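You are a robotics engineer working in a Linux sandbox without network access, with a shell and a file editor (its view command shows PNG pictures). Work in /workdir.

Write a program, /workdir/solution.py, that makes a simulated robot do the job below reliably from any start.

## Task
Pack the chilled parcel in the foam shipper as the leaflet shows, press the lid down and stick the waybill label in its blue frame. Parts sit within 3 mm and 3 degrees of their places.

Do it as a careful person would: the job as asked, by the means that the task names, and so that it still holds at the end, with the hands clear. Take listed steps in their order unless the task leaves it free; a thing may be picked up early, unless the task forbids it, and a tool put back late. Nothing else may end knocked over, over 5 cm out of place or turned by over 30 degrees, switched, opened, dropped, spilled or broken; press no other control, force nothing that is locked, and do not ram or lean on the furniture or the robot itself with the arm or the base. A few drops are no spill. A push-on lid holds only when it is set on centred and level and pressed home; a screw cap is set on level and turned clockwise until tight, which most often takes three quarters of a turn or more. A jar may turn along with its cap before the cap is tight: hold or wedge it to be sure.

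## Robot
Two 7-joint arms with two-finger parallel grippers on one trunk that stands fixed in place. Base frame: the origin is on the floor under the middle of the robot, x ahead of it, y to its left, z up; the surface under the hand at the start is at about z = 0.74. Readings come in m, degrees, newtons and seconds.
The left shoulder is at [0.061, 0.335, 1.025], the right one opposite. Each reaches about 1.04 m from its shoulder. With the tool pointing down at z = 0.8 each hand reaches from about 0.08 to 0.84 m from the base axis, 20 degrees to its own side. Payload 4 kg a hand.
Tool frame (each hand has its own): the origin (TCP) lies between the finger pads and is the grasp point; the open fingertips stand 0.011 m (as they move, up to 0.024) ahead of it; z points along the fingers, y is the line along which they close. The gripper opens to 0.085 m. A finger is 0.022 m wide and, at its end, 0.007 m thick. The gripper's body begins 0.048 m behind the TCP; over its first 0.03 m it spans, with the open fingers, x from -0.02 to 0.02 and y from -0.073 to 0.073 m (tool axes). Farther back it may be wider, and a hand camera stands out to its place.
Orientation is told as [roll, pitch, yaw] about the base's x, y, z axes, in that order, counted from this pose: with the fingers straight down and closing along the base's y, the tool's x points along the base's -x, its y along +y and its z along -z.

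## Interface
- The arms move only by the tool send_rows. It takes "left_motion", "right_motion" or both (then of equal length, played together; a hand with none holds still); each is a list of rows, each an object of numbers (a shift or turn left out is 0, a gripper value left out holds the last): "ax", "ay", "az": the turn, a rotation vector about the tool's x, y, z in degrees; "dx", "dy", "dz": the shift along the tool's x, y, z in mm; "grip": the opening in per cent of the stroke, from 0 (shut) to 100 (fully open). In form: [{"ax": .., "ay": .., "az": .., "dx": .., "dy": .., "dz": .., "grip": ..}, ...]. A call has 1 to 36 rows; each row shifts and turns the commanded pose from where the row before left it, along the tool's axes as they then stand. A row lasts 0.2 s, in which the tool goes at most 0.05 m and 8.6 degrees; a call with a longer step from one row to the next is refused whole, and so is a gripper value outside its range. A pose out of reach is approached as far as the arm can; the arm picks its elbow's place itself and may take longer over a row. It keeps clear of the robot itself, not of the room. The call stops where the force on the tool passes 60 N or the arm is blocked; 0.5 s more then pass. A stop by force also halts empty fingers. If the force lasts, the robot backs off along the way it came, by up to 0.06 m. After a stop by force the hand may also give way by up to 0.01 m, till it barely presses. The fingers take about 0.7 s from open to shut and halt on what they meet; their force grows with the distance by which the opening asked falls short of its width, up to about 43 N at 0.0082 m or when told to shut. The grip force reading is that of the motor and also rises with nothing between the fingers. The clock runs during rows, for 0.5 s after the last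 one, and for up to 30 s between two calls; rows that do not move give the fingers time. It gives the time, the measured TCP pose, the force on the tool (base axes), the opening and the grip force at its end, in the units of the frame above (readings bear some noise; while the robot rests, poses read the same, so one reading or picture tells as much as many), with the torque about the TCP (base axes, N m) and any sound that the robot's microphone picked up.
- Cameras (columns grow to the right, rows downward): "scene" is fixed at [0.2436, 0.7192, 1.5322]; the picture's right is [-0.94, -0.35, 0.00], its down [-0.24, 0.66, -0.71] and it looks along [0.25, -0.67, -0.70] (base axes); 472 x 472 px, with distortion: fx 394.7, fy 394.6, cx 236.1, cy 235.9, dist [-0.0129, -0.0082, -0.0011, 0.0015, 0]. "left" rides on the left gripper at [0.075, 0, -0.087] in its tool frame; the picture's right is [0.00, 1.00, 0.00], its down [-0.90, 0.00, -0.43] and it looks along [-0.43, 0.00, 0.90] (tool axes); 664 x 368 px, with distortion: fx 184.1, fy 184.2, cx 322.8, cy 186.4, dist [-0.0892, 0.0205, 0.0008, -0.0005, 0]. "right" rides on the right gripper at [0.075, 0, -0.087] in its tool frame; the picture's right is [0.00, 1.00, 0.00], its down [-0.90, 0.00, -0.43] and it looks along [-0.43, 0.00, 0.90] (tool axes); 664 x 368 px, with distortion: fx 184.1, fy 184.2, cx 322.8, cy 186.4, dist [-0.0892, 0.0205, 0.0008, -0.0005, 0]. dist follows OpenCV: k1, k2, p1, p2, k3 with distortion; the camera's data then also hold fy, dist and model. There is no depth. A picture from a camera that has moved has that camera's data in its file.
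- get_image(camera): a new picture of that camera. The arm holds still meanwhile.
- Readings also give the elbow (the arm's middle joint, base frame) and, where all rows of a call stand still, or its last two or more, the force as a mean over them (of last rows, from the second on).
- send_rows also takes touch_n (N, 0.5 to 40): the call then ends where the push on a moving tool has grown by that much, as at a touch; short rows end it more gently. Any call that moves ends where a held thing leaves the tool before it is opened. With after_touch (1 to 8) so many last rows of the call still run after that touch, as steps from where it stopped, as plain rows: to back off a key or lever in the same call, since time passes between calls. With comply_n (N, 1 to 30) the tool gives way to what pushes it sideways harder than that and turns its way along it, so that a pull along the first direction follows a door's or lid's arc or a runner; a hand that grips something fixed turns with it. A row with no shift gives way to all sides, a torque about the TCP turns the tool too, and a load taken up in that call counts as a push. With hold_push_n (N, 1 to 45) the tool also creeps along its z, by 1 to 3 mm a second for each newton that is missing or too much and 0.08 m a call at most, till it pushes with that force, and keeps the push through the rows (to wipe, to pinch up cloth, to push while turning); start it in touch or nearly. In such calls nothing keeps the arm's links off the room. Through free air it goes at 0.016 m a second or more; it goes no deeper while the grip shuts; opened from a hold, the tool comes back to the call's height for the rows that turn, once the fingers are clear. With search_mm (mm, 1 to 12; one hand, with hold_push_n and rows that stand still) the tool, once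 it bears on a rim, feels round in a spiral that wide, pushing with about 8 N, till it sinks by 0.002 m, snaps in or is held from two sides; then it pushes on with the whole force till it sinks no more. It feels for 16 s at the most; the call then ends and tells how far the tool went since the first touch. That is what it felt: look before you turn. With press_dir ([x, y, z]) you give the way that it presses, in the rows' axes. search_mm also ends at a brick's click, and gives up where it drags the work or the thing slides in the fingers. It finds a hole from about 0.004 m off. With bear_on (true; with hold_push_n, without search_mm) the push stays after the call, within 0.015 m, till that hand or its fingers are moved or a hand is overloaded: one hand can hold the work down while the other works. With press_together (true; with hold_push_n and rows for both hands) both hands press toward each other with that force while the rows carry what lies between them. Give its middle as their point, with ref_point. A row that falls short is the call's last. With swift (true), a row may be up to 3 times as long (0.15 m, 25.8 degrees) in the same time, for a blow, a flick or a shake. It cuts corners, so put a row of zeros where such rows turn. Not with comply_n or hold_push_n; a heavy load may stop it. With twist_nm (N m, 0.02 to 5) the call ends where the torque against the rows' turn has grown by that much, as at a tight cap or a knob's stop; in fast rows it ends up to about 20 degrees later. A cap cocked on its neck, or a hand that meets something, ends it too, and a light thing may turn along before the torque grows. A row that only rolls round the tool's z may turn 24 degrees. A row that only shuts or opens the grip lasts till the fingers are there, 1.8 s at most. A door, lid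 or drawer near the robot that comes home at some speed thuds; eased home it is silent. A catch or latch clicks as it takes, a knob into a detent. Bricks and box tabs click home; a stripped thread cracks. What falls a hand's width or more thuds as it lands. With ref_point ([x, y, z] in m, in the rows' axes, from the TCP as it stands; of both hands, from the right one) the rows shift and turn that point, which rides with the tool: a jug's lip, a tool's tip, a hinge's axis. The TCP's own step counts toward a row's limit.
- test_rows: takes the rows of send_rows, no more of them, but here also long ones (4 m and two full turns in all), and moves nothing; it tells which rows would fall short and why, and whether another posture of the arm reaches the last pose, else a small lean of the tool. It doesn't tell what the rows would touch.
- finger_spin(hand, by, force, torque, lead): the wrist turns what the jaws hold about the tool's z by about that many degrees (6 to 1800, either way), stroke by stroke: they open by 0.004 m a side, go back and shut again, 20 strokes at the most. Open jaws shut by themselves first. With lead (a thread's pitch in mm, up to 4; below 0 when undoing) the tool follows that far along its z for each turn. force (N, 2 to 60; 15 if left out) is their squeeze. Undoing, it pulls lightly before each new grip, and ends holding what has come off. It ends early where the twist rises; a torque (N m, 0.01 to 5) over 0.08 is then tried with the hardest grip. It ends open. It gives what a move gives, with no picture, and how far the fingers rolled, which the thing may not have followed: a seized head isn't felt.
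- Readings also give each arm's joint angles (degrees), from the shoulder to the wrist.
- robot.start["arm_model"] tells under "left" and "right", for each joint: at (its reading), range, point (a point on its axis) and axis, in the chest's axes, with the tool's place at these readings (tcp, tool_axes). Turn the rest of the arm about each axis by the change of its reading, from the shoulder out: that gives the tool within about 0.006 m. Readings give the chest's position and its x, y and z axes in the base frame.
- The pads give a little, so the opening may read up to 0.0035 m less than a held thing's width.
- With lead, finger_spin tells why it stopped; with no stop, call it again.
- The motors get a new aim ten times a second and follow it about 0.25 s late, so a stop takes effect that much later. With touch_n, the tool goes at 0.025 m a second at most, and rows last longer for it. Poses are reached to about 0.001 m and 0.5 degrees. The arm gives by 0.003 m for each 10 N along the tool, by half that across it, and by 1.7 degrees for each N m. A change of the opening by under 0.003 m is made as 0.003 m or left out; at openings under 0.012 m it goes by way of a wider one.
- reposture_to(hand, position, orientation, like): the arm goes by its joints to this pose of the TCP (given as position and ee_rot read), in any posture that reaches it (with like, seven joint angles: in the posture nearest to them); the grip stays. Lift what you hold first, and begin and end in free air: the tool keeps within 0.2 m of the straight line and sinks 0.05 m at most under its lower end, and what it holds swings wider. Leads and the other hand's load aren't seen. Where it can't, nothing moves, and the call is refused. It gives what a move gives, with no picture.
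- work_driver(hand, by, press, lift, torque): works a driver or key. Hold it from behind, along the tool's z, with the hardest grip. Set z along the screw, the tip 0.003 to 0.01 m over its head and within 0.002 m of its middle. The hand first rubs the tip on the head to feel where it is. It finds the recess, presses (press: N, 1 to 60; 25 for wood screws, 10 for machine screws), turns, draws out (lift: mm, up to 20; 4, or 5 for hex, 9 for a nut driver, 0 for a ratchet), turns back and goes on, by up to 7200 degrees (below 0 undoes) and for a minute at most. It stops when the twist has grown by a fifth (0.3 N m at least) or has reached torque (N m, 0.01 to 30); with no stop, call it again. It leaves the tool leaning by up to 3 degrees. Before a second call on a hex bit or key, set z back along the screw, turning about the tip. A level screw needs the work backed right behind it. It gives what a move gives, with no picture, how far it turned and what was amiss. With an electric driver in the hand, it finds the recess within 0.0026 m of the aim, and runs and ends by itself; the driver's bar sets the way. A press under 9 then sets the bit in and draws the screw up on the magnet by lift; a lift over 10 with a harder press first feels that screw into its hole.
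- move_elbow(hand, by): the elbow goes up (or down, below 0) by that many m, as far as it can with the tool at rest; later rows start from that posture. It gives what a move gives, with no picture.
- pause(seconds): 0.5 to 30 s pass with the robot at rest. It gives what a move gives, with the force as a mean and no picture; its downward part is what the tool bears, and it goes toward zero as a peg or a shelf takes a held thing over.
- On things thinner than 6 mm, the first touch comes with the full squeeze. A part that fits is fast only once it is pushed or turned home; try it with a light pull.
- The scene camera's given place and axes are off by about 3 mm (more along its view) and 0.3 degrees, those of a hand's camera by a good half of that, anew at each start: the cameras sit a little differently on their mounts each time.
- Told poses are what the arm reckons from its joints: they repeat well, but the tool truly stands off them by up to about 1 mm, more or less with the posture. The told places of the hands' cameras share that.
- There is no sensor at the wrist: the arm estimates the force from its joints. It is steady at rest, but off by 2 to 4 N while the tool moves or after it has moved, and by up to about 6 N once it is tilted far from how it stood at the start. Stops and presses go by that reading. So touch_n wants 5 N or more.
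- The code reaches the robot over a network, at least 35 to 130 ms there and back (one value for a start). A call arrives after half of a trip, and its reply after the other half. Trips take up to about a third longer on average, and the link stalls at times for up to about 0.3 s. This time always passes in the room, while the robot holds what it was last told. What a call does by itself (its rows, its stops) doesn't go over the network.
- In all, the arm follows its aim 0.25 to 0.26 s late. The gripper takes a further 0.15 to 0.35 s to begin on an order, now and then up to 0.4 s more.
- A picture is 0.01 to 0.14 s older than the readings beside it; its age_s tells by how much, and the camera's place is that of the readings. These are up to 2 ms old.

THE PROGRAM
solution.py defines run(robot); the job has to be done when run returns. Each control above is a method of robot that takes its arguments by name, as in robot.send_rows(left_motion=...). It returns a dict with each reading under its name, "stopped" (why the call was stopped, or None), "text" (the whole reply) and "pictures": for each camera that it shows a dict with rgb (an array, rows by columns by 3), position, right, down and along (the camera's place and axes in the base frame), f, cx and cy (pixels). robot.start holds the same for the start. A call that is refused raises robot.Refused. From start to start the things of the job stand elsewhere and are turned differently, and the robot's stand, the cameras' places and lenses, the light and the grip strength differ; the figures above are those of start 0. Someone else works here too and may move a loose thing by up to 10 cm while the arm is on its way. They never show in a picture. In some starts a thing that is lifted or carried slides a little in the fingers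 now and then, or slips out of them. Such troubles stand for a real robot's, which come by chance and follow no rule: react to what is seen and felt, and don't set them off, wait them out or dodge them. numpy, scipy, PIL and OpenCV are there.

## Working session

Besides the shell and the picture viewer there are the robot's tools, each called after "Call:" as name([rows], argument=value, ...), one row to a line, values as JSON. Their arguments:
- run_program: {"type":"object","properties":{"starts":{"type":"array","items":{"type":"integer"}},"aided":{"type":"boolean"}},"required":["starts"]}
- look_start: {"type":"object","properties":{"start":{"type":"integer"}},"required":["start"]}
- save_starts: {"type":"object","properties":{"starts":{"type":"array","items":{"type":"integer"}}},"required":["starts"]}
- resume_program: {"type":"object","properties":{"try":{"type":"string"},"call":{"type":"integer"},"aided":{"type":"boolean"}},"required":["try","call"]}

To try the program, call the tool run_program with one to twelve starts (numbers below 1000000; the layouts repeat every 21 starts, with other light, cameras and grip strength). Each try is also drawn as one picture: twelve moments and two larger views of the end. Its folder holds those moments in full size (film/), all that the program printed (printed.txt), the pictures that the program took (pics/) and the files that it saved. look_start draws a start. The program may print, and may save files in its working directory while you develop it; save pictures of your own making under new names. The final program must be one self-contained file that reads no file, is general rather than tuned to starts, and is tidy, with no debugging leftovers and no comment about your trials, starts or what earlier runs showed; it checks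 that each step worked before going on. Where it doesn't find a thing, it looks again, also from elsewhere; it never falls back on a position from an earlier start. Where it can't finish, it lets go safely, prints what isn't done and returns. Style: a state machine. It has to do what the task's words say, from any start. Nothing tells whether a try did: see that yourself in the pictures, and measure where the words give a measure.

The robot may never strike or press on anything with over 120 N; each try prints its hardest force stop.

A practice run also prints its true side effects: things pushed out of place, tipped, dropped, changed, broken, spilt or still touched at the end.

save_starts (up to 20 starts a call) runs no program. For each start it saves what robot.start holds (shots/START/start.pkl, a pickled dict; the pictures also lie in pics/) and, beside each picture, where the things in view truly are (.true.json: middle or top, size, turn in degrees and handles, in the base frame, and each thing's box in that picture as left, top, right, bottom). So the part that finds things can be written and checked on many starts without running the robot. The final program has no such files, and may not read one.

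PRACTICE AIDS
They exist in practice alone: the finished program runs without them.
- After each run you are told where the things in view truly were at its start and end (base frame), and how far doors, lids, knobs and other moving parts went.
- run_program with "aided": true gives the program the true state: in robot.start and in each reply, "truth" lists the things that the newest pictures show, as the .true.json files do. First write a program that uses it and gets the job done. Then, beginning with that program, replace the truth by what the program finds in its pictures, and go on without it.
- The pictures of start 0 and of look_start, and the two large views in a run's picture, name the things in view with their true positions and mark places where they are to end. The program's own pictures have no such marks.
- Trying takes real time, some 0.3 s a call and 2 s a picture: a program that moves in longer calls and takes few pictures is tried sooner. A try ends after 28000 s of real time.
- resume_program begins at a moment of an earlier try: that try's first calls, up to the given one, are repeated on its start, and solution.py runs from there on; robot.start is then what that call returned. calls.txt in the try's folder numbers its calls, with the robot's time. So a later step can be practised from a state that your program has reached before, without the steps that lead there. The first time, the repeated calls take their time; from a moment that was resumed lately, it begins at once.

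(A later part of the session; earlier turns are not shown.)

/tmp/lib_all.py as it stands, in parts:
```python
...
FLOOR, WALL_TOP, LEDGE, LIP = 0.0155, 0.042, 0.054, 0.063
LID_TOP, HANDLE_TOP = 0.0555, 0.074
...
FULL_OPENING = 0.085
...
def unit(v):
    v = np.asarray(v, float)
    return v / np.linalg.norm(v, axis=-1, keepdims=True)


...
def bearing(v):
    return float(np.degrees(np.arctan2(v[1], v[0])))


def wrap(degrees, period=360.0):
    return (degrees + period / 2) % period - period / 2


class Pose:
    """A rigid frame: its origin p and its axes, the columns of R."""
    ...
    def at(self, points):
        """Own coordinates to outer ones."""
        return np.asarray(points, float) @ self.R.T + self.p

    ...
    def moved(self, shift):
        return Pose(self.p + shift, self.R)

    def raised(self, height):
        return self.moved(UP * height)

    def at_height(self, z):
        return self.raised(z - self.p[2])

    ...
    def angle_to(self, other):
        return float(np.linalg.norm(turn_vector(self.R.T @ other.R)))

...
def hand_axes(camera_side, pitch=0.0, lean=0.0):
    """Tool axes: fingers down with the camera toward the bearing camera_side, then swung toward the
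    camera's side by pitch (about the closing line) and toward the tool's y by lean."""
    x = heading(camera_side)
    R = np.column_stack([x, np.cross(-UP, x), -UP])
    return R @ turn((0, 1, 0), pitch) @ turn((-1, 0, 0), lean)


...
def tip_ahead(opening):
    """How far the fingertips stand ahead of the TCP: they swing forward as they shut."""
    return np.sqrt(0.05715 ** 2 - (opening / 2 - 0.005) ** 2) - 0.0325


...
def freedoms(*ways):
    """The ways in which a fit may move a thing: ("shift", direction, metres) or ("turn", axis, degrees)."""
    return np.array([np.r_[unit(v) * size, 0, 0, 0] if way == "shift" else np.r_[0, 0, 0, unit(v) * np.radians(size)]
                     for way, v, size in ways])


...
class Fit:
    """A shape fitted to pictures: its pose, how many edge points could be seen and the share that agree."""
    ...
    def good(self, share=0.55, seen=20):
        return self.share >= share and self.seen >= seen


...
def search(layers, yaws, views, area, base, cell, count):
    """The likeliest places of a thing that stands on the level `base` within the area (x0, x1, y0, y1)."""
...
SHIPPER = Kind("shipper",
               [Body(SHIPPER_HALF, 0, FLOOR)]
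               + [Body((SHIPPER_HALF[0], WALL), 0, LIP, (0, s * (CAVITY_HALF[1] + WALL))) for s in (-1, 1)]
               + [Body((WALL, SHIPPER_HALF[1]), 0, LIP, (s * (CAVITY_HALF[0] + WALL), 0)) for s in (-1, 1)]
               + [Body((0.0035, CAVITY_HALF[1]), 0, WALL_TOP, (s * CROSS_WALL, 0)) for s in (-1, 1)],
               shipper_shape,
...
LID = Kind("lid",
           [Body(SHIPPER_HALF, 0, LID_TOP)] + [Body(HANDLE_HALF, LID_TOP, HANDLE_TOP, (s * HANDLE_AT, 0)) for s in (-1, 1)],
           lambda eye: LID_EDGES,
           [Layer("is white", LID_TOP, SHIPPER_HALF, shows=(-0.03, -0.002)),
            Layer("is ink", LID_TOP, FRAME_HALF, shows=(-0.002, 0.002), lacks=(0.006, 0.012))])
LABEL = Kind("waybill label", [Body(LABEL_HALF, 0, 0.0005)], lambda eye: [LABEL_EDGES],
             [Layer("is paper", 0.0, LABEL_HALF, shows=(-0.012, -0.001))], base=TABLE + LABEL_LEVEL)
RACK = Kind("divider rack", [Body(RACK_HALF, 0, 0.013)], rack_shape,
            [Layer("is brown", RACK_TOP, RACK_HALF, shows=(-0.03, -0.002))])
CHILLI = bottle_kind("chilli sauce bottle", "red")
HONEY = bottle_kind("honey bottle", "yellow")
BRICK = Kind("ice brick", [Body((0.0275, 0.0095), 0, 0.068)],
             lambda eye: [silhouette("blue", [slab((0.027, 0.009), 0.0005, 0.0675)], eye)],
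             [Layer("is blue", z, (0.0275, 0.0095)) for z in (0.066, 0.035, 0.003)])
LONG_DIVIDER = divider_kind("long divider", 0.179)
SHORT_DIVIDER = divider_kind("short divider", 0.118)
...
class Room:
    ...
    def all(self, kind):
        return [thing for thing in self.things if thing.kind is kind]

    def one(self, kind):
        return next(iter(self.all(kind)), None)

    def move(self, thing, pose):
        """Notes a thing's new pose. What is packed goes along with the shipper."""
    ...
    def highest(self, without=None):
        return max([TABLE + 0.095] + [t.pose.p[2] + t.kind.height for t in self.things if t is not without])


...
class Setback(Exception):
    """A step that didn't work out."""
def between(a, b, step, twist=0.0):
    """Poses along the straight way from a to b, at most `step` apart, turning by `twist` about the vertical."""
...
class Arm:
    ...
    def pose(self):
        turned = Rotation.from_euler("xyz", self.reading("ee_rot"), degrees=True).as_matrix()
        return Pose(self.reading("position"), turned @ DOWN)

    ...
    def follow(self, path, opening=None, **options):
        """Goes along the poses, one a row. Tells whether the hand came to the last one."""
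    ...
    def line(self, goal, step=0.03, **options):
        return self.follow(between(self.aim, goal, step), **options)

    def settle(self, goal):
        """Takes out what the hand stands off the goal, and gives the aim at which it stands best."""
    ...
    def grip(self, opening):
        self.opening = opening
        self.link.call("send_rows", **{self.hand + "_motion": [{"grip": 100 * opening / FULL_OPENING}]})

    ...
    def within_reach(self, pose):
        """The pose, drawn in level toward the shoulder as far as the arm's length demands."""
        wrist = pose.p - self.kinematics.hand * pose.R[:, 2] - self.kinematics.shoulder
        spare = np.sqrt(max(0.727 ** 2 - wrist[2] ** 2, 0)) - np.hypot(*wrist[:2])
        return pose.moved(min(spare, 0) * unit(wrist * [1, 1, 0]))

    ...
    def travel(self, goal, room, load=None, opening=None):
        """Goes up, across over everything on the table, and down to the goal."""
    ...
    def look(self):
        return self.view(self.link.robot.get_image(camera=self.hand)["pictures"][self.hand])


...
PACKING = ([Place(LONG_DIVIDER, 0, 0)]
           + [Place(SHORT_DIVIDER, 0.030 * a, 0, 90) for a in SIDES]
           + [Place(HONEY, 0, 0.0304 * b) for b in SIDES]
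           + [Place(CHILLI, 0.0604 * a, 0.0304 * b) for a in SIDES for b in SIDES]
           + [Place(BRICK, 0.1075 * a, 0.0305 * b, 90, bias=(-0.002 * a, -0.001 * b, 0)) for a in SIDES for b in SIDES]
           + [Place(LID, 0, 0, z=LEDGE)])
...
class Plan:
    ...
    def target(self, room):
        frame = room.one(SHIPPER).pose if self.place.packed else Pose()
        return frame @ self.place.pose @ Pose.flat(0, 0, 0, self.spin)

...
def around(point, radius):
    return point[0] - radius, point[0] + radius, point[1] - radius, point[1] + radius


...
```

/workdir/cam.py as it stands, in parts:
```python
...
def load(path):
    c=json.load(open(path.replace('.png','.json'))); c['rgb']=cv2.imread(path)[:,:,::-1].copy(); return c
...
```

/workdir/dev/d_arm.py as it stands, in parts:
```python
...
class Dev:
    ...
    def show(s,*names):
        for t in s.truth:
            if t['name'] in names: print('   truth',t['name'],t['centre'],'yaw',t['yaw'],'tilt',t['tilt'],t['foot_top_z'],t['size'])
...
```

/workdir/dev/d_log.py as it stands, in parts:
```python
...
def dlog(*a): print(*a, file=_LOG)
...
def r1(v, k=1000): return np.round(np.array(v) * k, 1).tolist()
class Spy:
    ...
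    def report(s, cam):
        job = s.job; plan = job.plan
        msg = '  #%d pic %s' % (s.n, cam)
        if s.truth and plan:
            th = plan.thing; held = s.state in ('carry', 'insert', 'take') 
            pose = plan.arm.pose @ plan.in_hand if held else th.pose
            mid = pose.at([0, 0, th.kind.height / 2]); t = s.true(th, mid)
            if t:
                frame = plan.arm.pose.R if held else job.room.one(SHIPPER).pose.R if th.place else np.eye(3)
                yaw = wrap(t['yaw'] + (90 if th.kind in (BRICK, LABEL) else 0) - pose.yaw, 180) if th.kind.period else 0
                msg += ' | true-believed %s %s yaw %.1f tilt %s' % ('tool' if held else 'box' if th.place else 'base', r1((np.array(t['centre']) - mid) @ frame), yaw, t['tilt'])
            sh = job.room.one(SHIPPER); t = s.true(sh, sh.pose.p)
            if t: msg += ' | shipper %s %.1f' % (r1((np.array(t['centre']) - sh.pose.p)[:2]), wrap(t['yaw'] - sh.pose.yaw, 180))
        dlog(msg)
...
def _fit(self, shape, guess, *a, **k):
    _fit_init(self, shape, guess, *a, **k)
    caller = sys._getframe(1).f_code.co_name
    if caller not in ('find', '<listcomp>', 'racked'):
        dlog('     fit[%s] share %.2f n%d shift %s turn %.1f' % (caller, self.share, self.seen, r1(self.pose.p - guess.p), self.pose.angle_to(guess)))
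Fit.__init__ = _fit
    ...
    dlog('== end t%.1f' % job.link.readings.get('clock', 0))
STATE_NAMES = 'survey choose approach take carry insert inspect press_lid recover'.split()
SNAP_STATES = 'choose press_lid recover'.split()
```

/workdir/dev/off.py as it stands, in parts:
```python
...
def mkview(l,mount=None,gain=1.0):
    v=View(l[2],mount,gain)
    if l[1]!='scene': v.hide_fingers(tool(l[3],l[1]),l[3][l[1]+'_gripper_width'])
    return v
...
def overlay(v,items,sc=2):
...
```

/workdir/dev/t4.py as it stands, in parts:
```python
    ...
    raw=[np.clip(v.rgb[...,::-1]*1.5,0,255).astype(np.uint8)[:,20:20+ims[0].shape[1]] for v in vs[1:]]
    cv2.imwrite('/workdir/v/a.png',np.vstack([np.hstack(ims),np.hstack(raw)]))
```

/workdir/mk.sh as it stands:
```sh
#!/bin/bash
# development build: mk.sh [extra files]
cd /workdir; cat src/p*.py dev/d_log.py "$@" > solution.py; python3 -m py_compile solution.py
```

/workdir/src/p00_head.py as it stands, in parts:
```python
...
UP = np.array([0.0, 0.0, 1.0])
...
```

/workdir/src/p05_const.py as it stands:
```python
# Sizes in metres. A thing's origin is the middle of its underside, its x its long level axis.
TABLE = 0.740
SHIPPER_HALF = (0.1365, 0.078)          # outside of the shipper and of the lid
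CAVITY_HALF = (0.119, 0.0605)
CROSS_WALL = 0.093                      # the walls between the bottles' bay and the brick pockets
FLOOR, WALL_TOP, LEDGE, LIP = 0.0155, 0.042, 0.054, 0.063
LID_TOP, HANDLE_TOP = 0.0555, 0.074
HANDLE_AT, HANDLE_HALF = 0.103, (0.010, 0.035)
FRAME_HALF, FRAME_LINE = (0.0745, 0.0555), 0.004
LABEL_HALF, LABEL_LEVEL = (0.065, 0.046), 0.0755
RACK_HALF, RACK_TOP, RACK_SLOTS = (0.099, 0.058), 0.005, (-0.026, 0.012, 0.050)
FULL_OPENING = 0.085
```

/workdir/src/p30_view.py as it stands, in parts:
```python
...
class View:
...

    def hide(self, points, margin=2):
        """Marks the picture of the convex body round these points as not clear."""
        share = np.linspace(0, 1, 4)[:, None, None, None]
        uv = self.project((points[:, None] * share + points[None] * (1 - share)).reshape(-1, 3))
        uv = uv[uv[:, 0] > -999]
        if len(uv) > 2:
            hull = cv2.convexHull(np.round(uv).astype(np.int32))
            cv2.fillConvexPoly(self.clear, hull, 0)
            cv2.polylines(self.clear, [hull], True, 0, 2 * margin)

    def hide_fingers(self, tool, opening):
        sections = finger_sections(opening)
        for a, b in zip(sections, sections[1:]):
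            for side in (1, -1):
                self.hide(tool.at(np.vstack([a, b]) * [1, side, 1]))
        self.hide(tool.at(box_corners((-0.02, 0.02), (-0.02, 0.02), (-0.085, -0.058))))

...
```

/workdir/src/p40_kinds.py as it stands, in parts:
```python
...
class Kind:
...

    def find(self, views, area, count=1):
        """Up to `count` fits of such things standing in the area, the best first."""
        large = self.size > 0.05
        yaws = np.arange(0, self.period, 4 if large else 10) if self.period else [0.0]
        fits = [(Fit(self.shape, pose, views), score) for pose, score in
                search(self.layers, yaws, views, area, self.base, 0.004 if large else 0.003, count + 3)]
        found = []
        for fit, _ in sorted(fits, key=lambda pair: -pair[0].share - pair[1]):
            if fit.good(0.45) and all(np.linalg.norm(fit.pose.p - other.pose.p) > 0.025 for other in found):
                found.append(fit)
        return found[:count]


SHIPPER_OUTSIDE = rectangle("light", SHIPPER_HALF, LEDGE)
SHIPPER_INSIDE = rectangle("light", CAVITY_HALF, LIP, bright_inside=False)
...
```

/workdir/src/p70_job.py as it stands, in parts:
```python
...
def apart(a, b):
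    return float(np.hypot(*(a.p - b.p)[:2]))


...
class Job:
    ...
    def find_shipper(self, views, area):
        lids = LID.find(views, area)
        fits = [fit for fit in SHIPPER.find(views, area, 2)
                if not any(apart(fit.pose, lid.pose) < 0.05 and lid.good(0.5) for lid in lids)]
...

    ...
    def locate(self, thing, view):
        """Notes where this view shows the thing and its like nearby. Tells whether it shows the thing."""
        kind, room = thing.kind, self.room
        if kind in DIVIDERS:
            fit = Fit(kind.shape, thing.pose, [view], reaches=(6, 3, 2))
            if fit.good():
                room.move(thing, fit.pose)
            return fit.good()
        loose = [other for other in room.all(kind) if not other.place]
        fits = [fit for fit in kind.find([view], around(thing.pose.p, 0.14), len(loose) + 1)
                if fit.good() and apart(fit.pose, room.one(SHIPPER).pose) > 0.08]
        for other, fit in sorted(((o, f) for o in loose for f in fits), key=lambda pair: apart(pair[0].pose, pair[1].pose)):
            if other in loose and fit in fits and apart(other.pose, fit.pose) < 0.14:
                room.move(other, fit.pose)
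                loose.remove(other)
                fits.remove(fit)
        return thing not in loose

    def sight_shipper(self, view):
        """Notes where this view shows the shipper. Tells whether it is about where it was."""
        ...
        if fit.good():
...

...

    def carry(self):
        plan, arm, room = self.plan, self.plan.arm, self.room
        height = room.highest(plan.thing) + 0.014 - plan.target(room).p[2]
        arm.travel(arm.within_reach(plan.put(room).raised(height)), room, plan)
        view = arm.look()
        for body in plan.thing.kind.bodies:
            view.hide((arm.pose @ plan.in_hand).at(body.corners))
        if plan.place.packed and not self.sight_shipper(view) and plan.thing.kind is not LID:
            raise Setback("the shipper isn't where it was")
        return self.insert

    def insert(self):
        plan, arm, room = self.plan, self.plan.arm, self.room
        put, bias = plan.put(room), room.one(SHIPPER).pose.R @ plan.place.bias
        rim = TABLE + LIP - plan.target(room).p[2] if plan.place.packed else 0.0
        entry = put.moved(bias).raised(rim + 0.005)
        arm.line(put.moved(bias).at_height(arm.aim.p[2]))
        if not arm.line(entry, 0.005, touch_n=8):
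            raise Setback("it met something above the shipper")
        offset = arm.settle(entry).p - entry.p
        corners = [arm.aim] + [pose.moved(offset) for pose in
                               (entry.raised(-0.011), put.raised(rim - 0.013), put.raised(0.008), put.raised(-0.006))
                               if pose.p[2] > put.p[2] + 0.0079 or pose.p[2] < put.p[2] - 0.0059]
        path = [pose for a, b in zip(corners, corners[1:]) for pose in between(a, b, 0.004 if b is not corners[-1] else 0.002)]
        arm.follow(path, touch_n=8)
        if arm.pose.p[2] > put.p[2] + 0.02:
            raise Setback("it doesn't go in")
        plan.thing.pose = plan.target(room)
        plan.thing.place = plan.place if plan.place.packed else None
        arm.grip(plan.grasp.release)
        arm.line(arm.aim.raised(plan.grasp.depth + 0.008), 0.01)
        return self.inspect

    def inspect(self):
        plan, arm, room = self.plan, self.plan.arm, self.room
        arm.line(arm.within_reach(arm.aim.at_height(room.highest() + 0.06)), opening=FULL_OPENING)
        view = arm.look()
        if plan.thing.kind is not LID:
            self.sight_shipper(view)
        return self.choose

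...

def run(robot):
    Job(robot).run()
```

```bash
cd /workdir && sed -i 's/FLOOR, WALL_TOP, LEDGE, LIP = 0.0155,/FLOOR, WALL_TOP, LEDGE, LIP = 0.015,/' src/p05_const.py && cat >> dev/off.py <<'E'
def load_pics(run):
    run=glob.glob('/workdir/runs/'+run+'*')[0] if not run.startswith('/') else run
    out={}
    with open(run+'/pics.pkl','rb') as f:
        while True:
            try: l=pickle.load(f); out[l[5]]=l
            except EOFError: break
    return out
class Un(pickle.Unpickler):
    def persistent_load(s,p): return [k for k in (SHIPPER,LID,LABEL,RACK,CHILLI,HONEY,BRICK,LONG_DIVIDER,SHORT_DIVIDER) if k.name==p[1]][0] if p[0]=='kind' else PACKING[p[1]] if p[0]=='place' else None
    def find_class(s,m,n): return globals()[n] if n in globals() and isinstance(globals()[n],type) else super().find_class(m,n)
def load_snap(run,n=10**9):
    run=glob.glob('/workdir/runs/'+run+'*')[0]
    fs=[f for f in sorted(glob.glob(run+'/snap/*.pkl'))]
    f=([f for f in fs if int(os.path.basename(f)[:4])<=n] or fs[:1])[-1]
    return Un(open(f,'rb')).load()
def runview(run,n,P=None):
    P=P or load_pics(run); l=P[n]; S=load_snap(run,n)
    a=[a for a in S['arms'] if a.hand==l[1]]
    return (mkview(l,a[0].mount,a[0].gain) if a else mkview(l)),l,S
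E
cat > dev/show.py <<'E'
# show.py out cols scale run:n,n,n [run:n ...]  (overlay of true poses if OV=1)
from off import *
ims=[]; sc=float(sys.argv[3])
for a in sys.argv[4:]:
    run,ns=a.split(':'); P=load_pics(run)
    for n in map(int,ns.split(',')):
        v,l,S=runview(run,n,P)
        if not os.environ.get('MASK'): v.clear[:]=1
        im=overlay(v,[],1); im=cv2.resize(im,None,fx=sc,fy=sc,interpolation=cv2.INTER_CUBIC)
        cv2.putText(im,'%s #%d %s %s'%(run,n,l[0],l[1]),(3,12),0,0.45,(0,255,255)); ims.append(im)
c=int(sys.argv[2]); H=max(i.shape[0] for i in ims);W=max(i.shape[1] for i in ims)
ims=[cv2.copyMakeBorder(i,0,H-i.shape[0],0,W-i.shape[1],0) for i in ims]
while len(ims)%c: ims.append(np.zeros_like(ims[0]))
cv2.imwrite('/workdir/v/'+sys.argv[1]+'.png',np.vstack([np.hstack(ims[i:i+c]) for i in range(0,len(ims),c)]))
E
cd dev && MASK=1 python3 show.py a 2 1 008_start3:30,37,46,55,80,83 && python3 - <<'E'
from off import *
v,l,S=runview('008_start3',83)
p=Pose((0.716,-0.13,0.74))
print([(a.p,s) for a,s in search(HONEY.layers,[0],[v],around(p.p,0.14),TABLE,0.003,5)])
f=Fit(HONEY.shape,p,[v]); print(f.pose.p,f.share,f.seen)
E
```

```text
[(array([ 0.7342, -0.1208,  0.74  ]), 0.5353564023971558)]
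[ 0.716  -0.1288  0.74  ] 1.0 62
```

View /workdir/v/a.png

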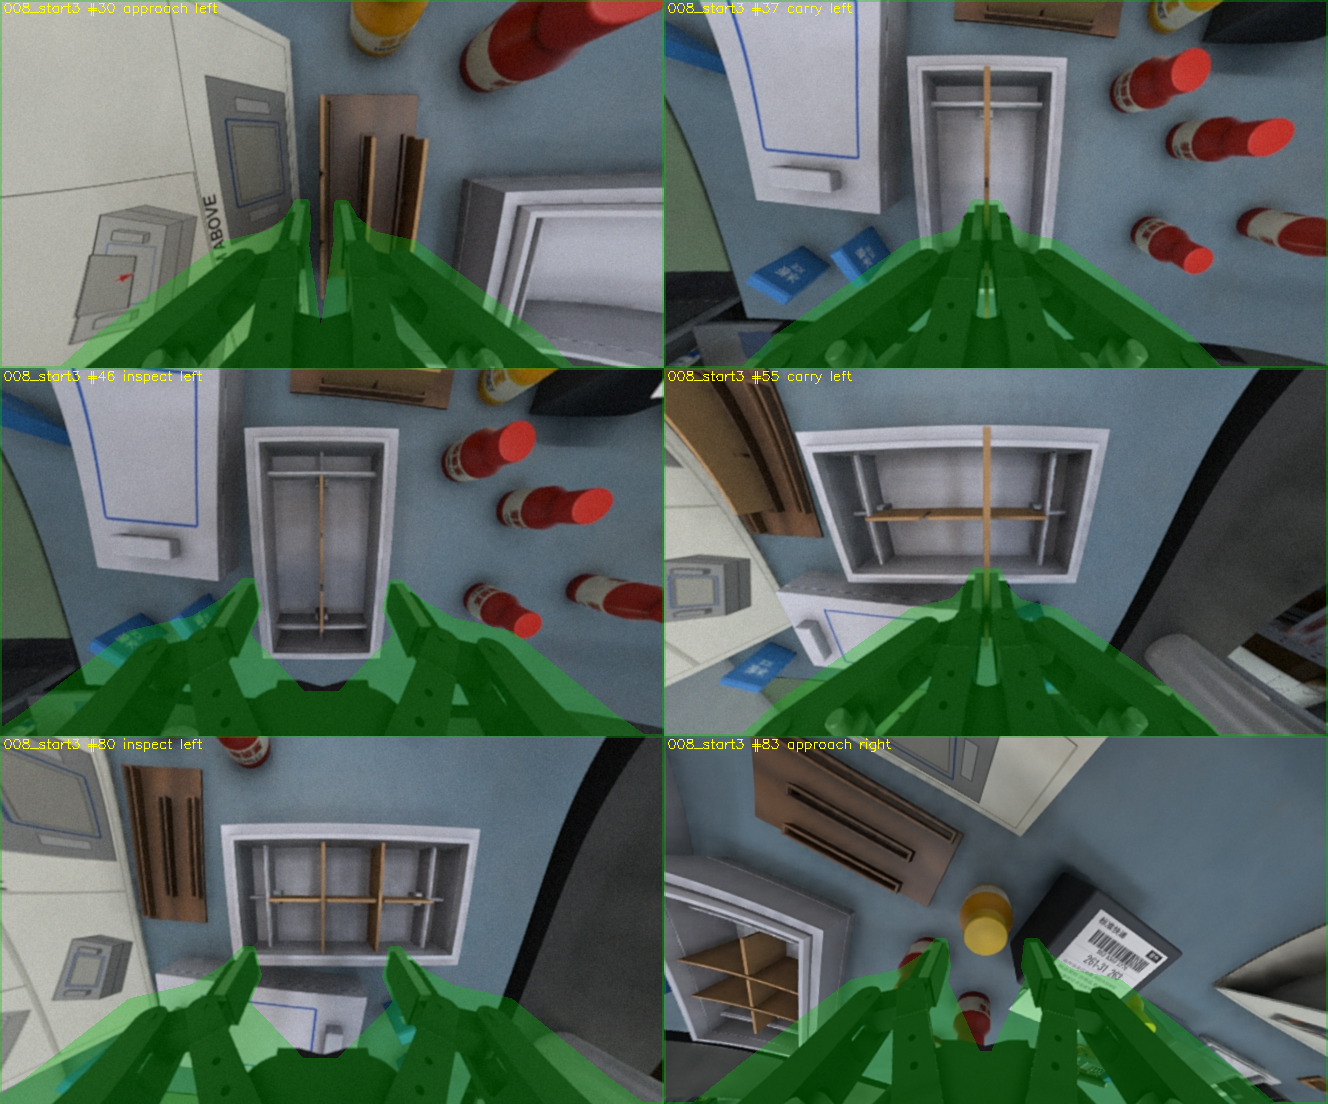

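```bash
cd /workdir && python3 - <<'E'
def sub(f,a,b):
    s=open(f).read(); assert a in s,(f,a); open(f,'w').write(s.replace(a,b))
sub('src/p30_view.py',"def hide(self, points, margin=2):","def hide(self, points, margin=3):")
sub('src/p30_view.py',"(-0.085, -0.058))))","(-0.085, -0.050))))")
s=open('src/p40_kinds.py').read()
old=s[s.index("    def find(self"):s.index("SHIPPER_OUTSIDE =")]
new='''    def find(self, views, area, count=1, guesses=()):
        """Up to `count` fits of such things standing in the area, the best first."""
        large = self.size > 0.05
        yaws = np.arange(0, self.period, 4 if large else 10) if self.period else [0.0]
        fits = [(Fit(self.shape, pose, views, reaches=(8, 4, 2, 2)), 0.6) for pose in guesses]
        for pose, score in search(self.layers, yaws, views, area, self.base, 0.004 if large else 0.003, count + 3):
            # A single picture places a thing poorly along the line of sight.
            sight = unit((pose.p - views[0].camera.p) * [1, 1, 0])
            fits += [(Fit(self.shape, pose.moved(sight * shift), views, reaches=(8, 4, 2, 2)), score)
                     for shift in ((0, -0.012, 0.012) if len(views) == 1 else (0,))]
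        found = []
        for fit, _ in sorted(fits, key=lambda pair: -pair[0].share - pair[1]):
            if fit.good(0.45) and all(np.linalg.norm(fit.pose.p - other.pose.p) > 0.025 for other in found):
                found.append(fit)
        return found[:count]


'''
open('src/p40_kinds.py','w').write(s.replace(old,new))
s=open('src/p70_job.py').read()
s=s.replace("""kind.find([view], around(thing.pose.p, 0.14), len(loose) + 1)""","""kind.find([view], around(thing.pose.p, 0.14), len(loose) + 1, [thing.pose])""")
old=s[s.index("    def carry(self):"):s.index("def run(robot):")]
new='''    def carry(self):
        plan, arm, room = self.plan, self.plan.arm, self.room
        above = plan.put(room).raised(room.highest(plan.thing) + 0.014 - plan.target(room).p[2])
        if plan.thing.kind is LID:
            above = above.moved(-0.05 * above.R[:, 0]).raised(0.02)
        arm.travel(arm.within_reach(above), room, plan)
        view = arm.look()
        self.check_hold(view)
        if plan.place.packed and not self.sight_shipper(view):
            return self.seek_shipper
        return self.insert

    def check_hold(self, view):
        plan, tool = self.plan, self.plan.arm.pose
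        x, y, z = tool.R.T
        free = freedoms(("shift", x, 0.006), ("shift", y, 0.001), ("shift", z, 0.01), ("turn", y, 5))
        fit = Fit(plan.thing.kind.shape, tool @ plan.in_hand, [view], free, reaches=(8, 4, 2, 2))
        view.hide((tool @ plan.in_hand).at(plan.thing.kind.corners))

    def seek_shipper(self):
        arm, room = self.arms[0], self.room
        shipper, load = room.one(SHIPPER), self.plan if self.holding() else None
        for back in (0.0, 0.06, -0.06):
            spot = Pose(shipper.pose.p - (0.03 + back) * arm.aim.R[:, 0], arm.aim.R).at_height(1.0)
            arm.travel(arm.within_reach(spot), room, load)
            view = arm.look()
            if load:
                view.hide((arm.pose @ load.in_hand).at(load.thing.kind.corners))
            fit = self.find_shipper([view], around(shipper.pose.p, 0.15))
            if fit and fit.good():
                room.move(shipper, fit.pose)
                return self.carry if load else self.choose
        raise Setback("the shipper isn't in sight")

    def holding(self):
        arm = self.plan and self.plan.arm
        return bool(arm) and arm.opening == 0 and arm.width > self.plan.grasp.width * 0.6

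    def insert(self):
        plan, arm, room = self.plan, self.plan.arm, self.room
        put, bias = plan.put(room), room.one(SHIPPER).pose.R @ plan.place.bias
        rim = TABLE + LIP - plan.target(room).p[2] if plan.place.packed else 0.0
        entry = put.moved(bias).raised(rim + 0.005)
        if apart(arm.aim, entry) > 0.004:
            arm.line(entry.at_height(arm.aim.p[2]))
        if not arm.line(entry, 0.005, touch_n=8):
            raise Setback("it met something above the shipper")
        put = put.moved(arm.settle(entry).p - entry.p)
        corners = [arm.aim]
        if rim > 0.03:
            corners += [put.moved(bias).raised(rim - 0.006), put.raised(rim - 0.012), put.raised(0.006)]
        path = [pose for a, b in zip(corners, corners[1:]) for pose in between(a, b, 0.004)]
        arm.follow(path + between(corners[-1], put.raised(-0.008), 0.002), touch_n=8)
        if arm.pose.p[2] > put.p[2] + 0.02:
            raise Setback("it doesn't go in")
        plan.thing.pose = plan.target(room)
        plan.thing.place = plan.place if plan.place.packed else None
        arm.grip(plan.grasp.release)
        return self.inspect

    def inspect(self):
        plan, arm, room = self.plan, self.plan.arm, self.room
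        clear = arm.aim.raised(plan.grasp.depth + 0.008)
        arm.follow(between(arm.aim, clear, 0.012) + between(clear, arm.within_reach(clear.at_height(room.highest() + 0.06)), 0.03))
        arm.grip(FULL_OPENING)
        view = arm.look()
        if plan.thing.kind is not LID:
            self.sight_shipper(view)
        free = freedoms(("shift", (1, 0, 0), 0.002), ("shift", (0, 1, 0), 0.002), ("shift", UP, 0.01), ("turn", UP, 3))
        fit = Fit(plan.thing.kind.shape, plan.thing.pose, [view], free, reaches=(6, 3, 2))
        return self.choose

    def press_lid(self):
        arm, room, lid = self.arms[0], self.room, self.room.one(LID)
        top = lid.pose.at([0, 0, LID_TOP + tip_ahead(0)])
        press = Pose(top, hand_axes(lid.pose.yaw + 90 + 180 * round(wrap(bearing(arm.aim.R[:, 0]) - lid.pose.yaw - 90) / 180)))
        arm.travel(press.raised(0.035), room, opening=0)
        arm.line(press.raised(-0.01), 0.003, touch_n=6)
        arm.follow([arm.aim] * 14, hold_push_n=40)
        arm.line(arm.pose.raised(0.02))
        arm.line(press.raised(-0.01), 0.002, touch_n=6)
        arm.line(press.raised(0.07), opening=FULL_OPENING)
        view = arm.look()
        free = freedoms(("shift", (1, 0, 0), 0.005), ("shift", (0, 1, 0), 0.005), ("shift", UP, 0.01), ("turn", UP, 3))
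        fit = Fit(LID.shape, lid.pose, [view], free, reaches=(6, 3, 2))
        return self.take_label

    def take_label(self):
        return None

    def recover(self):
        if self.setbacks > 4:
            return None
        arm = self.arms[0]
        if self.holding():
            arm.line(arm.aim.raised(0.05))
            return self.carry
        arm.grip(self.plan.grasp.opening)
        arm.line(arm.within_reach(arm.aim.at_height(0.95)), opening=FULL_OPENING)
        view = arm.look()
        self.link.robot.get_image(camera="scene")
        return self.choose if self.locate(self.plan.thing, view) else None


'''
open('src/p70_job.py','w').write(s.replace(old,new))
sub('dev/d_log.py',"inspect press_lid recover'.split()\nSNAP_STATES = 'choose press_lid recover'","inspect press_lid recover seek_shipper take_label'.split()\nSNAP_STATES = 'choose press_lid recover take_label'")
sub('dev/d_log.py',"held = s.state in ('carry', 'insert', 'take') ","held = s.state in ('carry', 'insert', 'take', 'seek_shipper') ")
sub('dev/d_log.py',"""        dlog('     fit[%s] share %.2f n%d shift %s turn %.1f' % (caller, self.share, self.seen, r1(self.pose.p - guess.p), self.pose.angle_to(guess)))""",
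"""        R = sys._getframe(1).f_locals['tool'].R if caller == 'check_hold' else np.eye(3)
        dlog('     fit[%s] share %.2f n%d shift %s turn %.1f' % (caller, self.share, self.seen, r1((self.pose.p - guess.p) @ R), self.pose.angle_to(guess)))""")
E
./mk.sh; cd dev; python3 - <<'E'
from off import *
P=load_pics('008_start0')
for n,l in P.items(): print(n,l[3]['clock'],[t['centre'] for t in l[4] if t['name']=='foam shipper'],l[3][l[1]+'_position'])
E
```

```text
4 21.7 [[0.571, -0.093, 0.771]] [0.5604, -0.4201, 1.03]
6 23.9 [[0.571, -0.093, 0.771]] [0.56, -0.18, 1.0299]
9 40.2 [[0.571, -0.093, 0.771]] [0.5794, -0.0402, 1.0301]
11 43.9 [[0.571, -0.093, 0.771]] [0.5585, -0.0716, 0.92]
13 46.5 [[0.571, -0.093, 0.771]] [0.546, -0.0976, 0.9002]
16 66.5 [[0.555, -0.055, 0.771]] [0.5752, -0.1176, 0.8802]
19 73.1 [[0.555, -0.055, 0.771]] [0.5595, 0.4201, 1.0282]
21 75.2 [[0.555, -0.055, 0.771]] [0.5604, 0.1794, 1.0289]
23 78.4 [[0.555, -0.055, 0.771]] [0.5799, 0.0397, 1.0288]
25 82.1 [[0.555, -0.055, 0.771]] [0.5435, -0.0752, 0.9193]
27 84.8 [[0.555, -0.055, 0.771]] [0.5311, -0.0491, 0.8997]
29 88.0 [[0.555, -0.055, 0.771]] [0.5603, -0.0291, 0.8788]
32 101.2 [[0.555, -0.055, 0.771]] [0.7578, -0.0711, 0.8333]
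39 110.7 [[0.555, -0.055, 0.771]] [0.5701, -0.0959, 0.8889]
```

Call:
run_program(starts=[0,3,5,8,12,19], aided=true)

```text
start 0: the program ran to its end; ended at 559 s after 297 calls; force stops 0; side effects: none; picture: runs/009_start0/film.png
truly, at the start (base frame, m): foam shipper middle [0.571, -0.093, 0.771], turned -91.0 degrees; long divider middle [0.763, -0.07, 0.767], turned -90.0 degrees; short divider middle [0.725, -0.07, 0.767], turned -90.0 degrees; short divider middle [0.687, -0.07, 0.767], turned -90.0 degrees; chilli sauce bottle middle [0.387, -0.196, 0.779], turned 24.0 degrees; honey bottle middle [0.439, -0.112, 0.779], turned 86.0 degrees; chilli sauce bottle middle [0.592, -0.333, 0.779], turned -156.0 degrees; chilli sauce bottle middle [0.525, -0.457, 0.779], turned -10.0 degrees; honey bottle middle [0.638, -0.454, 0.779], turned 58.0 degrees; chilli sauce bottle middle [0.37, -0.359, 0.779], turned 145.0 degrees; ice brick middle [0.799, 0.25, 0.774], turned 16.0 degrees; ice brick middle [0.568, 0.326, 0.774], turned -56.0 degrees; ice brick middle [0.422, 0.388, 0.774], turned -174.0 degrees; ice brick middle [0.88, 0.264, 0.774], turned 146.0 degrees; foam lid middle [0.575, 0.169, 0.777], turned -1.0 degrees; waybill label middle [0.731, -0.323, 0.815], turned -104.0 degrees
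truly, at the end (base frame, m): foam shipper middle [0.553, -0.093, 0.771], turned -99.0 degrees; long divider middle [0.553, -0.092, 0.777], turned -99.0 degrees; short divider middle [0.549, -0.123, 0.777], turned 171.0 degrees; chilli sauce bottle middle [0.574, -0.162, 0.794], turned 40.0 degrees; chilli sauce bottle middle [0.512, -0.152, 0.794], turned -71.0 degrees; ice brick middle [0.506, -0.194, 0.789], turned 81.0 degrees; ice brick middle [0.567, -0.203, 0.789], turned -99.0 degrees; foam lid middle [0.56, 0.007, 0.837], turned 83.0 degrees; waybill label middle [0.731, -0.323, 0.815], turned -104.0 degrees; print head middle [0.555, -0.6, 0.765], turned -90.0 degrees; platen roller middle [0.495, -0.62, 0.755], turned -90.0 degrees; leaflet middle [0.889, -0.02, 0.873], turned -90.0 degrees; roll cover middle [0.66, -0.595, 0.785], turned -90.0 degrees; label feeder middle [0.748, -0.327, 0.777], turned -104.0 degrees

start 3: the program ran to its end; ended at 490 s after 284 calls; force stops 0; side effects: none; picture: runs/009_start3/film.png
truly, at the start (base frame, m): foam shipper middle [0.484, 0.077, 0.771], turned 4.0 degrees; long divider middle [0.763, 0.03, 0.767], turned -90.0 degrees; short divider middle [0.725, 0.03, 0.767], turned -90.0 degrees; short divider middle [0.687, 0.03, 0.767], turned -90.0 degrees; chilli sauce bottle middle [0.618, -0.098, 0.779], turned -72.0 degrees; honey bottle middle [0.698, -0.354, 0.779], turned -131.0 degrees; chilli sauce bottle middle [0.566, -0.194, 0.779], turned -36.0 degrees; chilli sauce bottle middle [0.453, -0.356, 0.779], turned 163.0 degrees; honey bottle middle [0.716, -0.128, 0.779], turned 111.0 degrees; chilli sauce bottle middle [0.425, -0.178, 0.779], turned 45.0 degrees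; ice brick middle [0.335, 0.349, 0.774], turned 142.0 degrees; ice brick middle [0.623, 0.437, 0.774], turned -33.0 degrees; ice brick middle [0.378, 0.236, 0.774], turned 121.0 degrees; ice brick middle [0.857, 0.391, 0.774], turned -126.0 degrees; foam lid middle [0.588, 0.27, 0.777], turned -2.0 degrees; waybill label middle [0.718, -0.24, 0.815], turned -90.0 degrees
truly, at the end (base frame, m): foam shipper middle [0.542, 0.09, 0.771], turned 0.0 degrees; ice brick middle [0.435, 0.12, 0.789], turned -180.0 degrees; ice brick middle [0.436, 0.058, 0.789], turned 0.0 degrees; foam lid middle [0.583, 0.084, 0.847], turned 2.0 degrees; waybill label middle [0.718, -0.24, 0.815], turned -90.0 degrees; platen roller middle [0.495, -0.52, 0.755], turned -90.0 degrees; print head middle [0.555, -0.5, 0.765], turned -90.0 degrees; roll cover middle [0.66, -0.495, 0.785], turned -90.0 degrees; leaflet middle [0.886, 0.094, 0.873], turned -88.0 degrees; printer body middle [0.605, -0.723, 0.775], turned -90.0 degrees; label feeder middle [0.736, -0.24, 0.777], turned -90.0 degrees

start 5: the program ran to its end; ended at 537 s after 286 calls; force stops 1, the hardest at 60 N; side effects: none; picture: runs/009_start5/film.png
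truly, at the start (base frame, m): foam shipper middle [0.539, -0.027, 0.771], turned -95.0 degrees; long divider middle [0.763, -0.02, 0.767], turned -90.0 degrees; short divider middle [0.725, -0.02, 0.767], turned -90.0 degrees; short divider middle [0.687, -0.02, 0.767], turned -90.0 degrees; chilli sauce bottle middle [0.53, -0.254, 0.779], turned -171.0 degrees; honey bottle middle [0.381, -0.045, 0.779], turned 51.0 degrees; chilli sauce bottle middle [0.696, -0.179, 0.779], turned 72.0 degrees; chilli sauce bottle middle [0.419, -0.22, 0.779], turned 85.0 degrees; honey bottle middle [0.475, -0.345, 0.779], turned -64.0 degrees; chilli sauce bottle middle [0.572, -0.337, 0.779], turned 145.0 degrees; ice brick middle [0.566, 0.359, 0.774], turned -4.0 degrees; ice brick middle [0.518, 0.388, 0.774], turned 166.0 degrees; ice brick middle [0.797, 0.378, 0.774], turned -60.0 degrees; ice brick middle [0.663, 0.412, 0.774], turned -3.0 degrees; foam lid middle [0.594, 0.226, 0.777], turned 2.0 degrees; waybill label middle [0.711, -0.316, 0.815], turned -105.0 degrees
truly, at the end (base frame, m): foam shipper middle [0.519, -0.174, 0.771], turned -92.0 degrees; long divider middle [0.52, -0.174, 0.777], turned -92.0 degrees; short divider middle [0.519, -0.205, 0.777], turned 177.0 degrees; chilli sauce bottle middle [0.49, -0.234, 0.794], turned -120.0 degrees; chilli sauce bottle middle [0.549, -0.234, 0.794], turned 133.0 degrees; ice brick middle [0.547, -0.283, 0.789], turned 88.0 degrees; ice brick middle [0.486, -0.281, 0.789], turned 89.0 degrees; foam lid middle [0.523, -0.077, 0.835], turned 90.0 degrees; waybill label middle [0.711, -0.316, 0.815], turned -105.0 degrees; platen roller middle [0.495, -0.57, 0.755], turned -90.0 degrees; print head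 middle [0.555, -0.55, 0.765], turned -90.0 degrees; roll cover middle [0.66, -0.545, 0.785], turned -90.0 degrees; leaflet middle [0.894, 0.045, 0.873], turned -91.0 degrees; label feeder middle [0.728, -0.32, 0.777], turned -105.0 degrees
carry: reposture_to was refused: it found no way there; nothing moved
carry: reposture_to was refused: it found no way there; nothing moved
carry: reposture_to was refused: it found no way there; nothing moved
carry: the left arm was stopped on its way

start 8: the program ran to its end; ended at 485 s after 273 calls; force stops 0; side effects: none; picture: runs/009_start8/film.png
truly, at the start (base frame, m): foam shipper middle [0.396, -0.175, 0.771], turned -155.0 degrees; long divider middle [0.763, -0.17, 0.767], turned -90.0 degrees; short divider middle [0.725, -0.17, 0.767], turned -90.0 degrees; short divider middle [0.687, -0.17, 0.767], turned -90.0 degrees; chilli sauce bottle middle [0.652, -0.31, 0.779], turned 106.0 degrees; honey bottle middle [0.629, -0.234, 0.779], turned 3.0 degrees; chilli sauce bottle middle [0.623, -0.573, 0.779], turned 5.0 degrees; chilli sauce bottle middle [0.275, -0.512, 0.779], turned -51.0 degrees; honey bottle middle [0.479, -0.366, 0.779], turned 171.0 degrees; chilli sauce bottle middle [0.558, -0.474, 0.779], turned -10.0 degrees; ice brick middle [0.526, 0.278, 0.774], turned 143.0 degrees; ice brick middle [0.311, 0.149, 0.774], turned 74.0 degrees; ice brick middle [0.706, 0.259, 0.774], turned -171.0 degrees; ice brick middle [0.582, 0.198, 0.774], turned -81.0 degrees; foam lid middle [0.608, 0.068, 0.777], turned -4.0 degrees; waybill label middle [0.705, -0.433, 0.815], turned -122.0 degrees
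truly, at the end (base frame, m): foam shipper middle [0.392, -0.178, 0.771], turned -155.0 degrees; foam lid middle [0.4, -0.173, 0.835], turned -156.0 degrees; waybill label middle [0.705, -0.433, 0.815], turned -122.0 degrees; print head middle [0.555, -0.7, 0.765], turned -90.0 degrees; platen roller middle [0.494, -0.72, 0.755], turned -90.0 degrees; label feeder middle [0.72, -0.443, 0.777], turned -122.0 degrees; roll cover middle [0.66, -0.695, 0.785], turned -90.0 degrees

start 12: the program ran to its end; ended at 465 s after 274 calls; force stops 0; side effects: none; picture: runs/009_start12/film.png
truly, at the start (base frame, m): foam shipper middle [0.504, 0.023, 0.771], turned -13.0 degrees; long divider middle [0.763, 0.03, 0.767], turned -90.0 degrees; short divider middle [0.725, 0.03, 0.767], turned -90.0 degrees; short divider middle [0.687, 0.03, 0.767], turned -90.0 degrees; chilli sauce bottle middle [0.487, -0.173, 0.779], turned 53.0 degrees; honey bottle middle [0.639, -0.15, 0.779], turned -58.0 degrees; chilli sauce bottle middle [0.615, -0.244, 0.779], turned -16.0 degrees; chilli sauce bottle middle [0.56, -0.375, 0.779], turned -68.0 degrees; honey bottle middle [0.361, -0.192, 0.779], turned -28.0 degrees; chilli sauce bottle middle [0.53, -0.288, 0.779], turned 61.0 degrees; ice brick middle [0.444, 0.28, 0.774], turned -101.0 degrees; ice brick middle [0.617, 0.421, 0.774], turned 168.0 degrees; ice brick middle [0.318, 0.375, 0.774], turned 149.0 degrees; ice brick middle [0.472, 0.212, 0.774], turned 53.0 degrees; foam lid middle [0.791, 0.478, 0.777], turned 81.0 degrees; waybill label middle [0.785, -0.251, 0.815], turned -105.0 degrees
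truly, at the end (base frame, m): foam shipper middle [0.542, -0.014, 0.771], turned 0.0 degrees; long divider middle [0.543, -0.014, 0.777], turned 0.0 degrees; chilli sauce bottle middle [0.481, -0.042, 0.794], turned 18.0 degrees; ice brick middle [0.434, -0.045, 0.789], turned 0.0 degrees; ice brick middle [0.434, 0.016, 0.789], turned 180.0 degrees; foam lid middle [0.595, -0.005, 0.837], turned -7.0 degrees; waybill label middle [0.785, -0.251, 0.815], turned -105.0 degrees; platen roller middle [0.495, -0.52, 0.755], turned -90.0 degrees; print head middle [0.555, -0.5, 0.765], turned -90.0 degrees; roll cover middle [0.66, -0.495, 0.785], turned -90.0 degrees; leaflet middle [0.889, 0.049, 0.873], turned -91.0 degrees; printer body middle [0.605, -0.723, 0.775], turned -90.0 degrees; label feeder middle [0.802, -0.256, 0.777], turned -105.0 degrees

start 19: the program ran to its end; ended at 27 s after 8 calls; force stops 0; side effects: none; picture: runs/009_start19/film.png
truly, at the start (base frame, m): foam shipper middle [0.629, -0.02, 0.771], turned -89.0 degrees; long divider middle [0.813, -0.02, 0.767], turned -90.0 degrees; short divider middle [0.775, -0.02, 0.767], turned -90.0 degrees; short divider middle [0.737, -0.02, 0.767], turned -90.0 degrees; chilli sauce bottle middle [0.763, -0.212, 0.779], turned 133.0 degrees; honey bottle middle [0.611, -0.223, 0.779], turned -120.0 degrees; chilli sauce bottle middle [0.417, -0.145, 0.779], turned -76.0 degrees; chilli sauce bottle middle [0.476, -0.371, 0.779], turned -131.0 degrees; honey bottle middle [0.463, -0.289, 0.779], turned 86.0 degrees; chilli sauce bottle middle [0.45, 0.007, 0.779], turned 18.0 degrees; ice brick middle [0.519, 0.365, 0.774], turned 78.0 degrees; ice brick middle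 [0.357, 0.192, 0.774], turned 25.0 degrees; ice brick middle [0.682, 0.386, 0.774], turned 50.0 degrees; ice brick middle [0.765, 0.355, 0.774], turned -3.0 degrees; foam lid middle [0.667, 0.226, 0.777], turned 2.0 degrees; waybill label middle [0.729, -0.34, 0.815], turned -109.0 degrees
truly, at the end (base frame, m): foam shipper middle [0.629, -0.02, 0.771], turned -89.0 degrees; long divider middle [0.813, -0.02, 0.767], turned -90.0 degrees; short divider middle [0.775, -0.02, 0.767], turned -90.0 degrees; short divider middle [0.737, -0.02, 0.767], turned -90.0 degrees; chilli sauce bottle middle [0.763, -0.212, 0.779], turned 133.0 degrees; honey bottle middle [0.611, -0.223, 0.779], turned -120.0 degrees; chilli sauce bottle middle [0.417, -0.145, 0.779], turned -76.0 degrees; chilli sauce bottle middle [0.476, -0.371, 0.779], turned -131.0 degrees; honey bottle middle [0.463, -0.289, 0.779], turned 86.0 degrees; chilli sauce bottle middle [0.45, 0.007, 0.779], turned 18.0 degrees; ice brick middle [0.519, 0.365, 0.774], turned 78.0 degrees; ice brick middle [0.357, 0.192, 0.774], turned 25.0 degrees; ice brick middle [0.682, 0.386, 0.774], turned 50.0 degrees; ice brick middle [0.765, 0.355, 0.774], turned -3.0 degrees; foam lid middle [0.667, 0.226, 0.777], turned 2.0 degrees; waybill label middle [0.729, -0.34, 0.815], turned -109.0 degrees
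survey: the shipper isn't in sight
Traceback (most recent call last):
  File "solution.py", line 1365, in run
    else: job.run(getattr(job, RESUME[1])) if RESUME else job.run()
                                                          ~~~~~~~^^
  File "solution.py", line 1024, in run
    state = state()
  File "solution.py", line 1356, in state
    return f(job)
  File "solution.py", line 1255, in recover
    arm.grip(self.plan.grasp.opening)
             ^^^^^^^^^^^^^^^
AttributeError: 'NoneType' object has no attribute 'grasp'
```

```bash
cd /workdir && cat > ev.py <<'E'
# list jumps of true positions between pictures
import sys; sys.path.insert(0,'/workdir/dev')
from off import *
for run in sys.argv[1:]:
    P=load_pics(run); last={}; print('--',run)
    for n,l in P.items():
        for name in ('foam shipper','foam lid','leaflet','label feeder','waybill label'):
            for t in [t for t in l[4] or [] if t['name']==name and (name!='leaflet' or t['centre'][1]>-0.4 and t['centre'][1]<0.4)][:1]:
                c=np.r_[t['centre'],t['yaw']]
                if name in last and (np.abs(c-last[name][0])[:3].max()>0.0025 or abs(wrap(c[3]-last[name][0][3]))>1.5):
                    print('  ',name,'#%d->#%d'%(last[name][1],n),l[0],r1(c-last[name][0]) if 0 else np.round((c-last[name][0])*[1000,1000,1000,1]).tolist(),'tilt',t['tilt'])
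                last[name]=(c,n)
E
python3 ev.py 009_start0 009_start3 009_start5 009_start8 009_start12; grep -h -A1 "^!!" runs/009_start{0,3,5,8,12}/log.txt | cut -c1-200
```

```text
-- 009_start0
   foam shipper #13->#16 survey [-15.0, 37.0, 0.0, -8.0] tilt 0
   foam lid #276->#283 carry [-68.0, -214.0, 128.0, 82.0] tilt 0
   foam shipper #283->#290 inspect [-4.0, -37.0, 0.0, -1.0] tilt 0
   foam lid #283->#290 inspect [59.0, 44.0, -70.0, 1.0] tilt 5
   foam lid #290->#297 press_lid [-6.0, 8.0, 2.0, 1.0] tilt 4
-- 009_start3
   foam lid #259->#267 carry [-111.0, -142.0, 129.0, 6.0] tilt 1
   foam shipper #267->#277 inspect [19.0, 2.0, 0.0, 0.0] tilt 0
   foam lid #267->#277 inspect [-39.0, -54.0, -38.0, 0.0] tilt 14
   foam shipper #277->#284 press_lid [39.0, 11.0, 0.0, -4.0] tilt 0
   foam lid #277->#284 press_lid [145.0, 10.0, -21.0, -2.0] tilt 3
-- 009_start5
   foam lid #262->#269 carry [-104.0, -244.0, 121.0, 82.0] tilt 1
   foam shipper #269->#276 inspect [0.0, -4.0, 0.0, 0.0] tilt 0
   foam lid #269->#276 inspect [55.0, 32.0, -21.0, 1.0] tilt 7
   foam shipper #276->#283 press_lid [-21.0, -143.0, 0.0, 3.0] tilt 0
   foam lid #276->#283 press_lid [-22.0, -91.0, -42.0, 5.0] tilt 6
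-- 009_start8
   foam lid #249->#258 carry [-230.0, -199.0, 130.0, -151.0] tilt 1
   foam shipper #258->#265 inspect [-4.0, -1.0, 0.0, 0.0] tilt 0
   foam lid #258->#265 inspect [22.0, -45.0, -73.0, 0.0] tilt 2
   foam lid #265->#273 press_lid [0.0, 3.0, 1.0, -1.0] tilt 2
-- 009_start12
   foam lid #250->#257 carry [-278.0, -406.0, 119.0, -94.0] tilt 0
   foam shipper #257->#267 inspect [25.0, -8.0, 0.0, 1.0] tilt 0
   foam lid #257->#267 inspect [-52.0, -38.0, -29.0, 0.0] tilt 14
   foam shipper #267->#274 press_lid [13.0, -30.0, 0.0, 12.0] tilt 0
   foam lid #267->#274 press_lid [134.0, -39.0, -30.0, 6.0] tilt 3
!! setback reposture_to was refused: it found no way there; nothing moved
== recover #70 t183.6 
--
!! setback reposture_to was refused: it found no way there; nothing moved
== recover #72 t185.3 
--
!! setback reposture_to was refused: it found no way there; nothing moved
== recover #74 t187.1 
--
!! setback the left arm was stopped on its way
== recover #193 t388.3 
```

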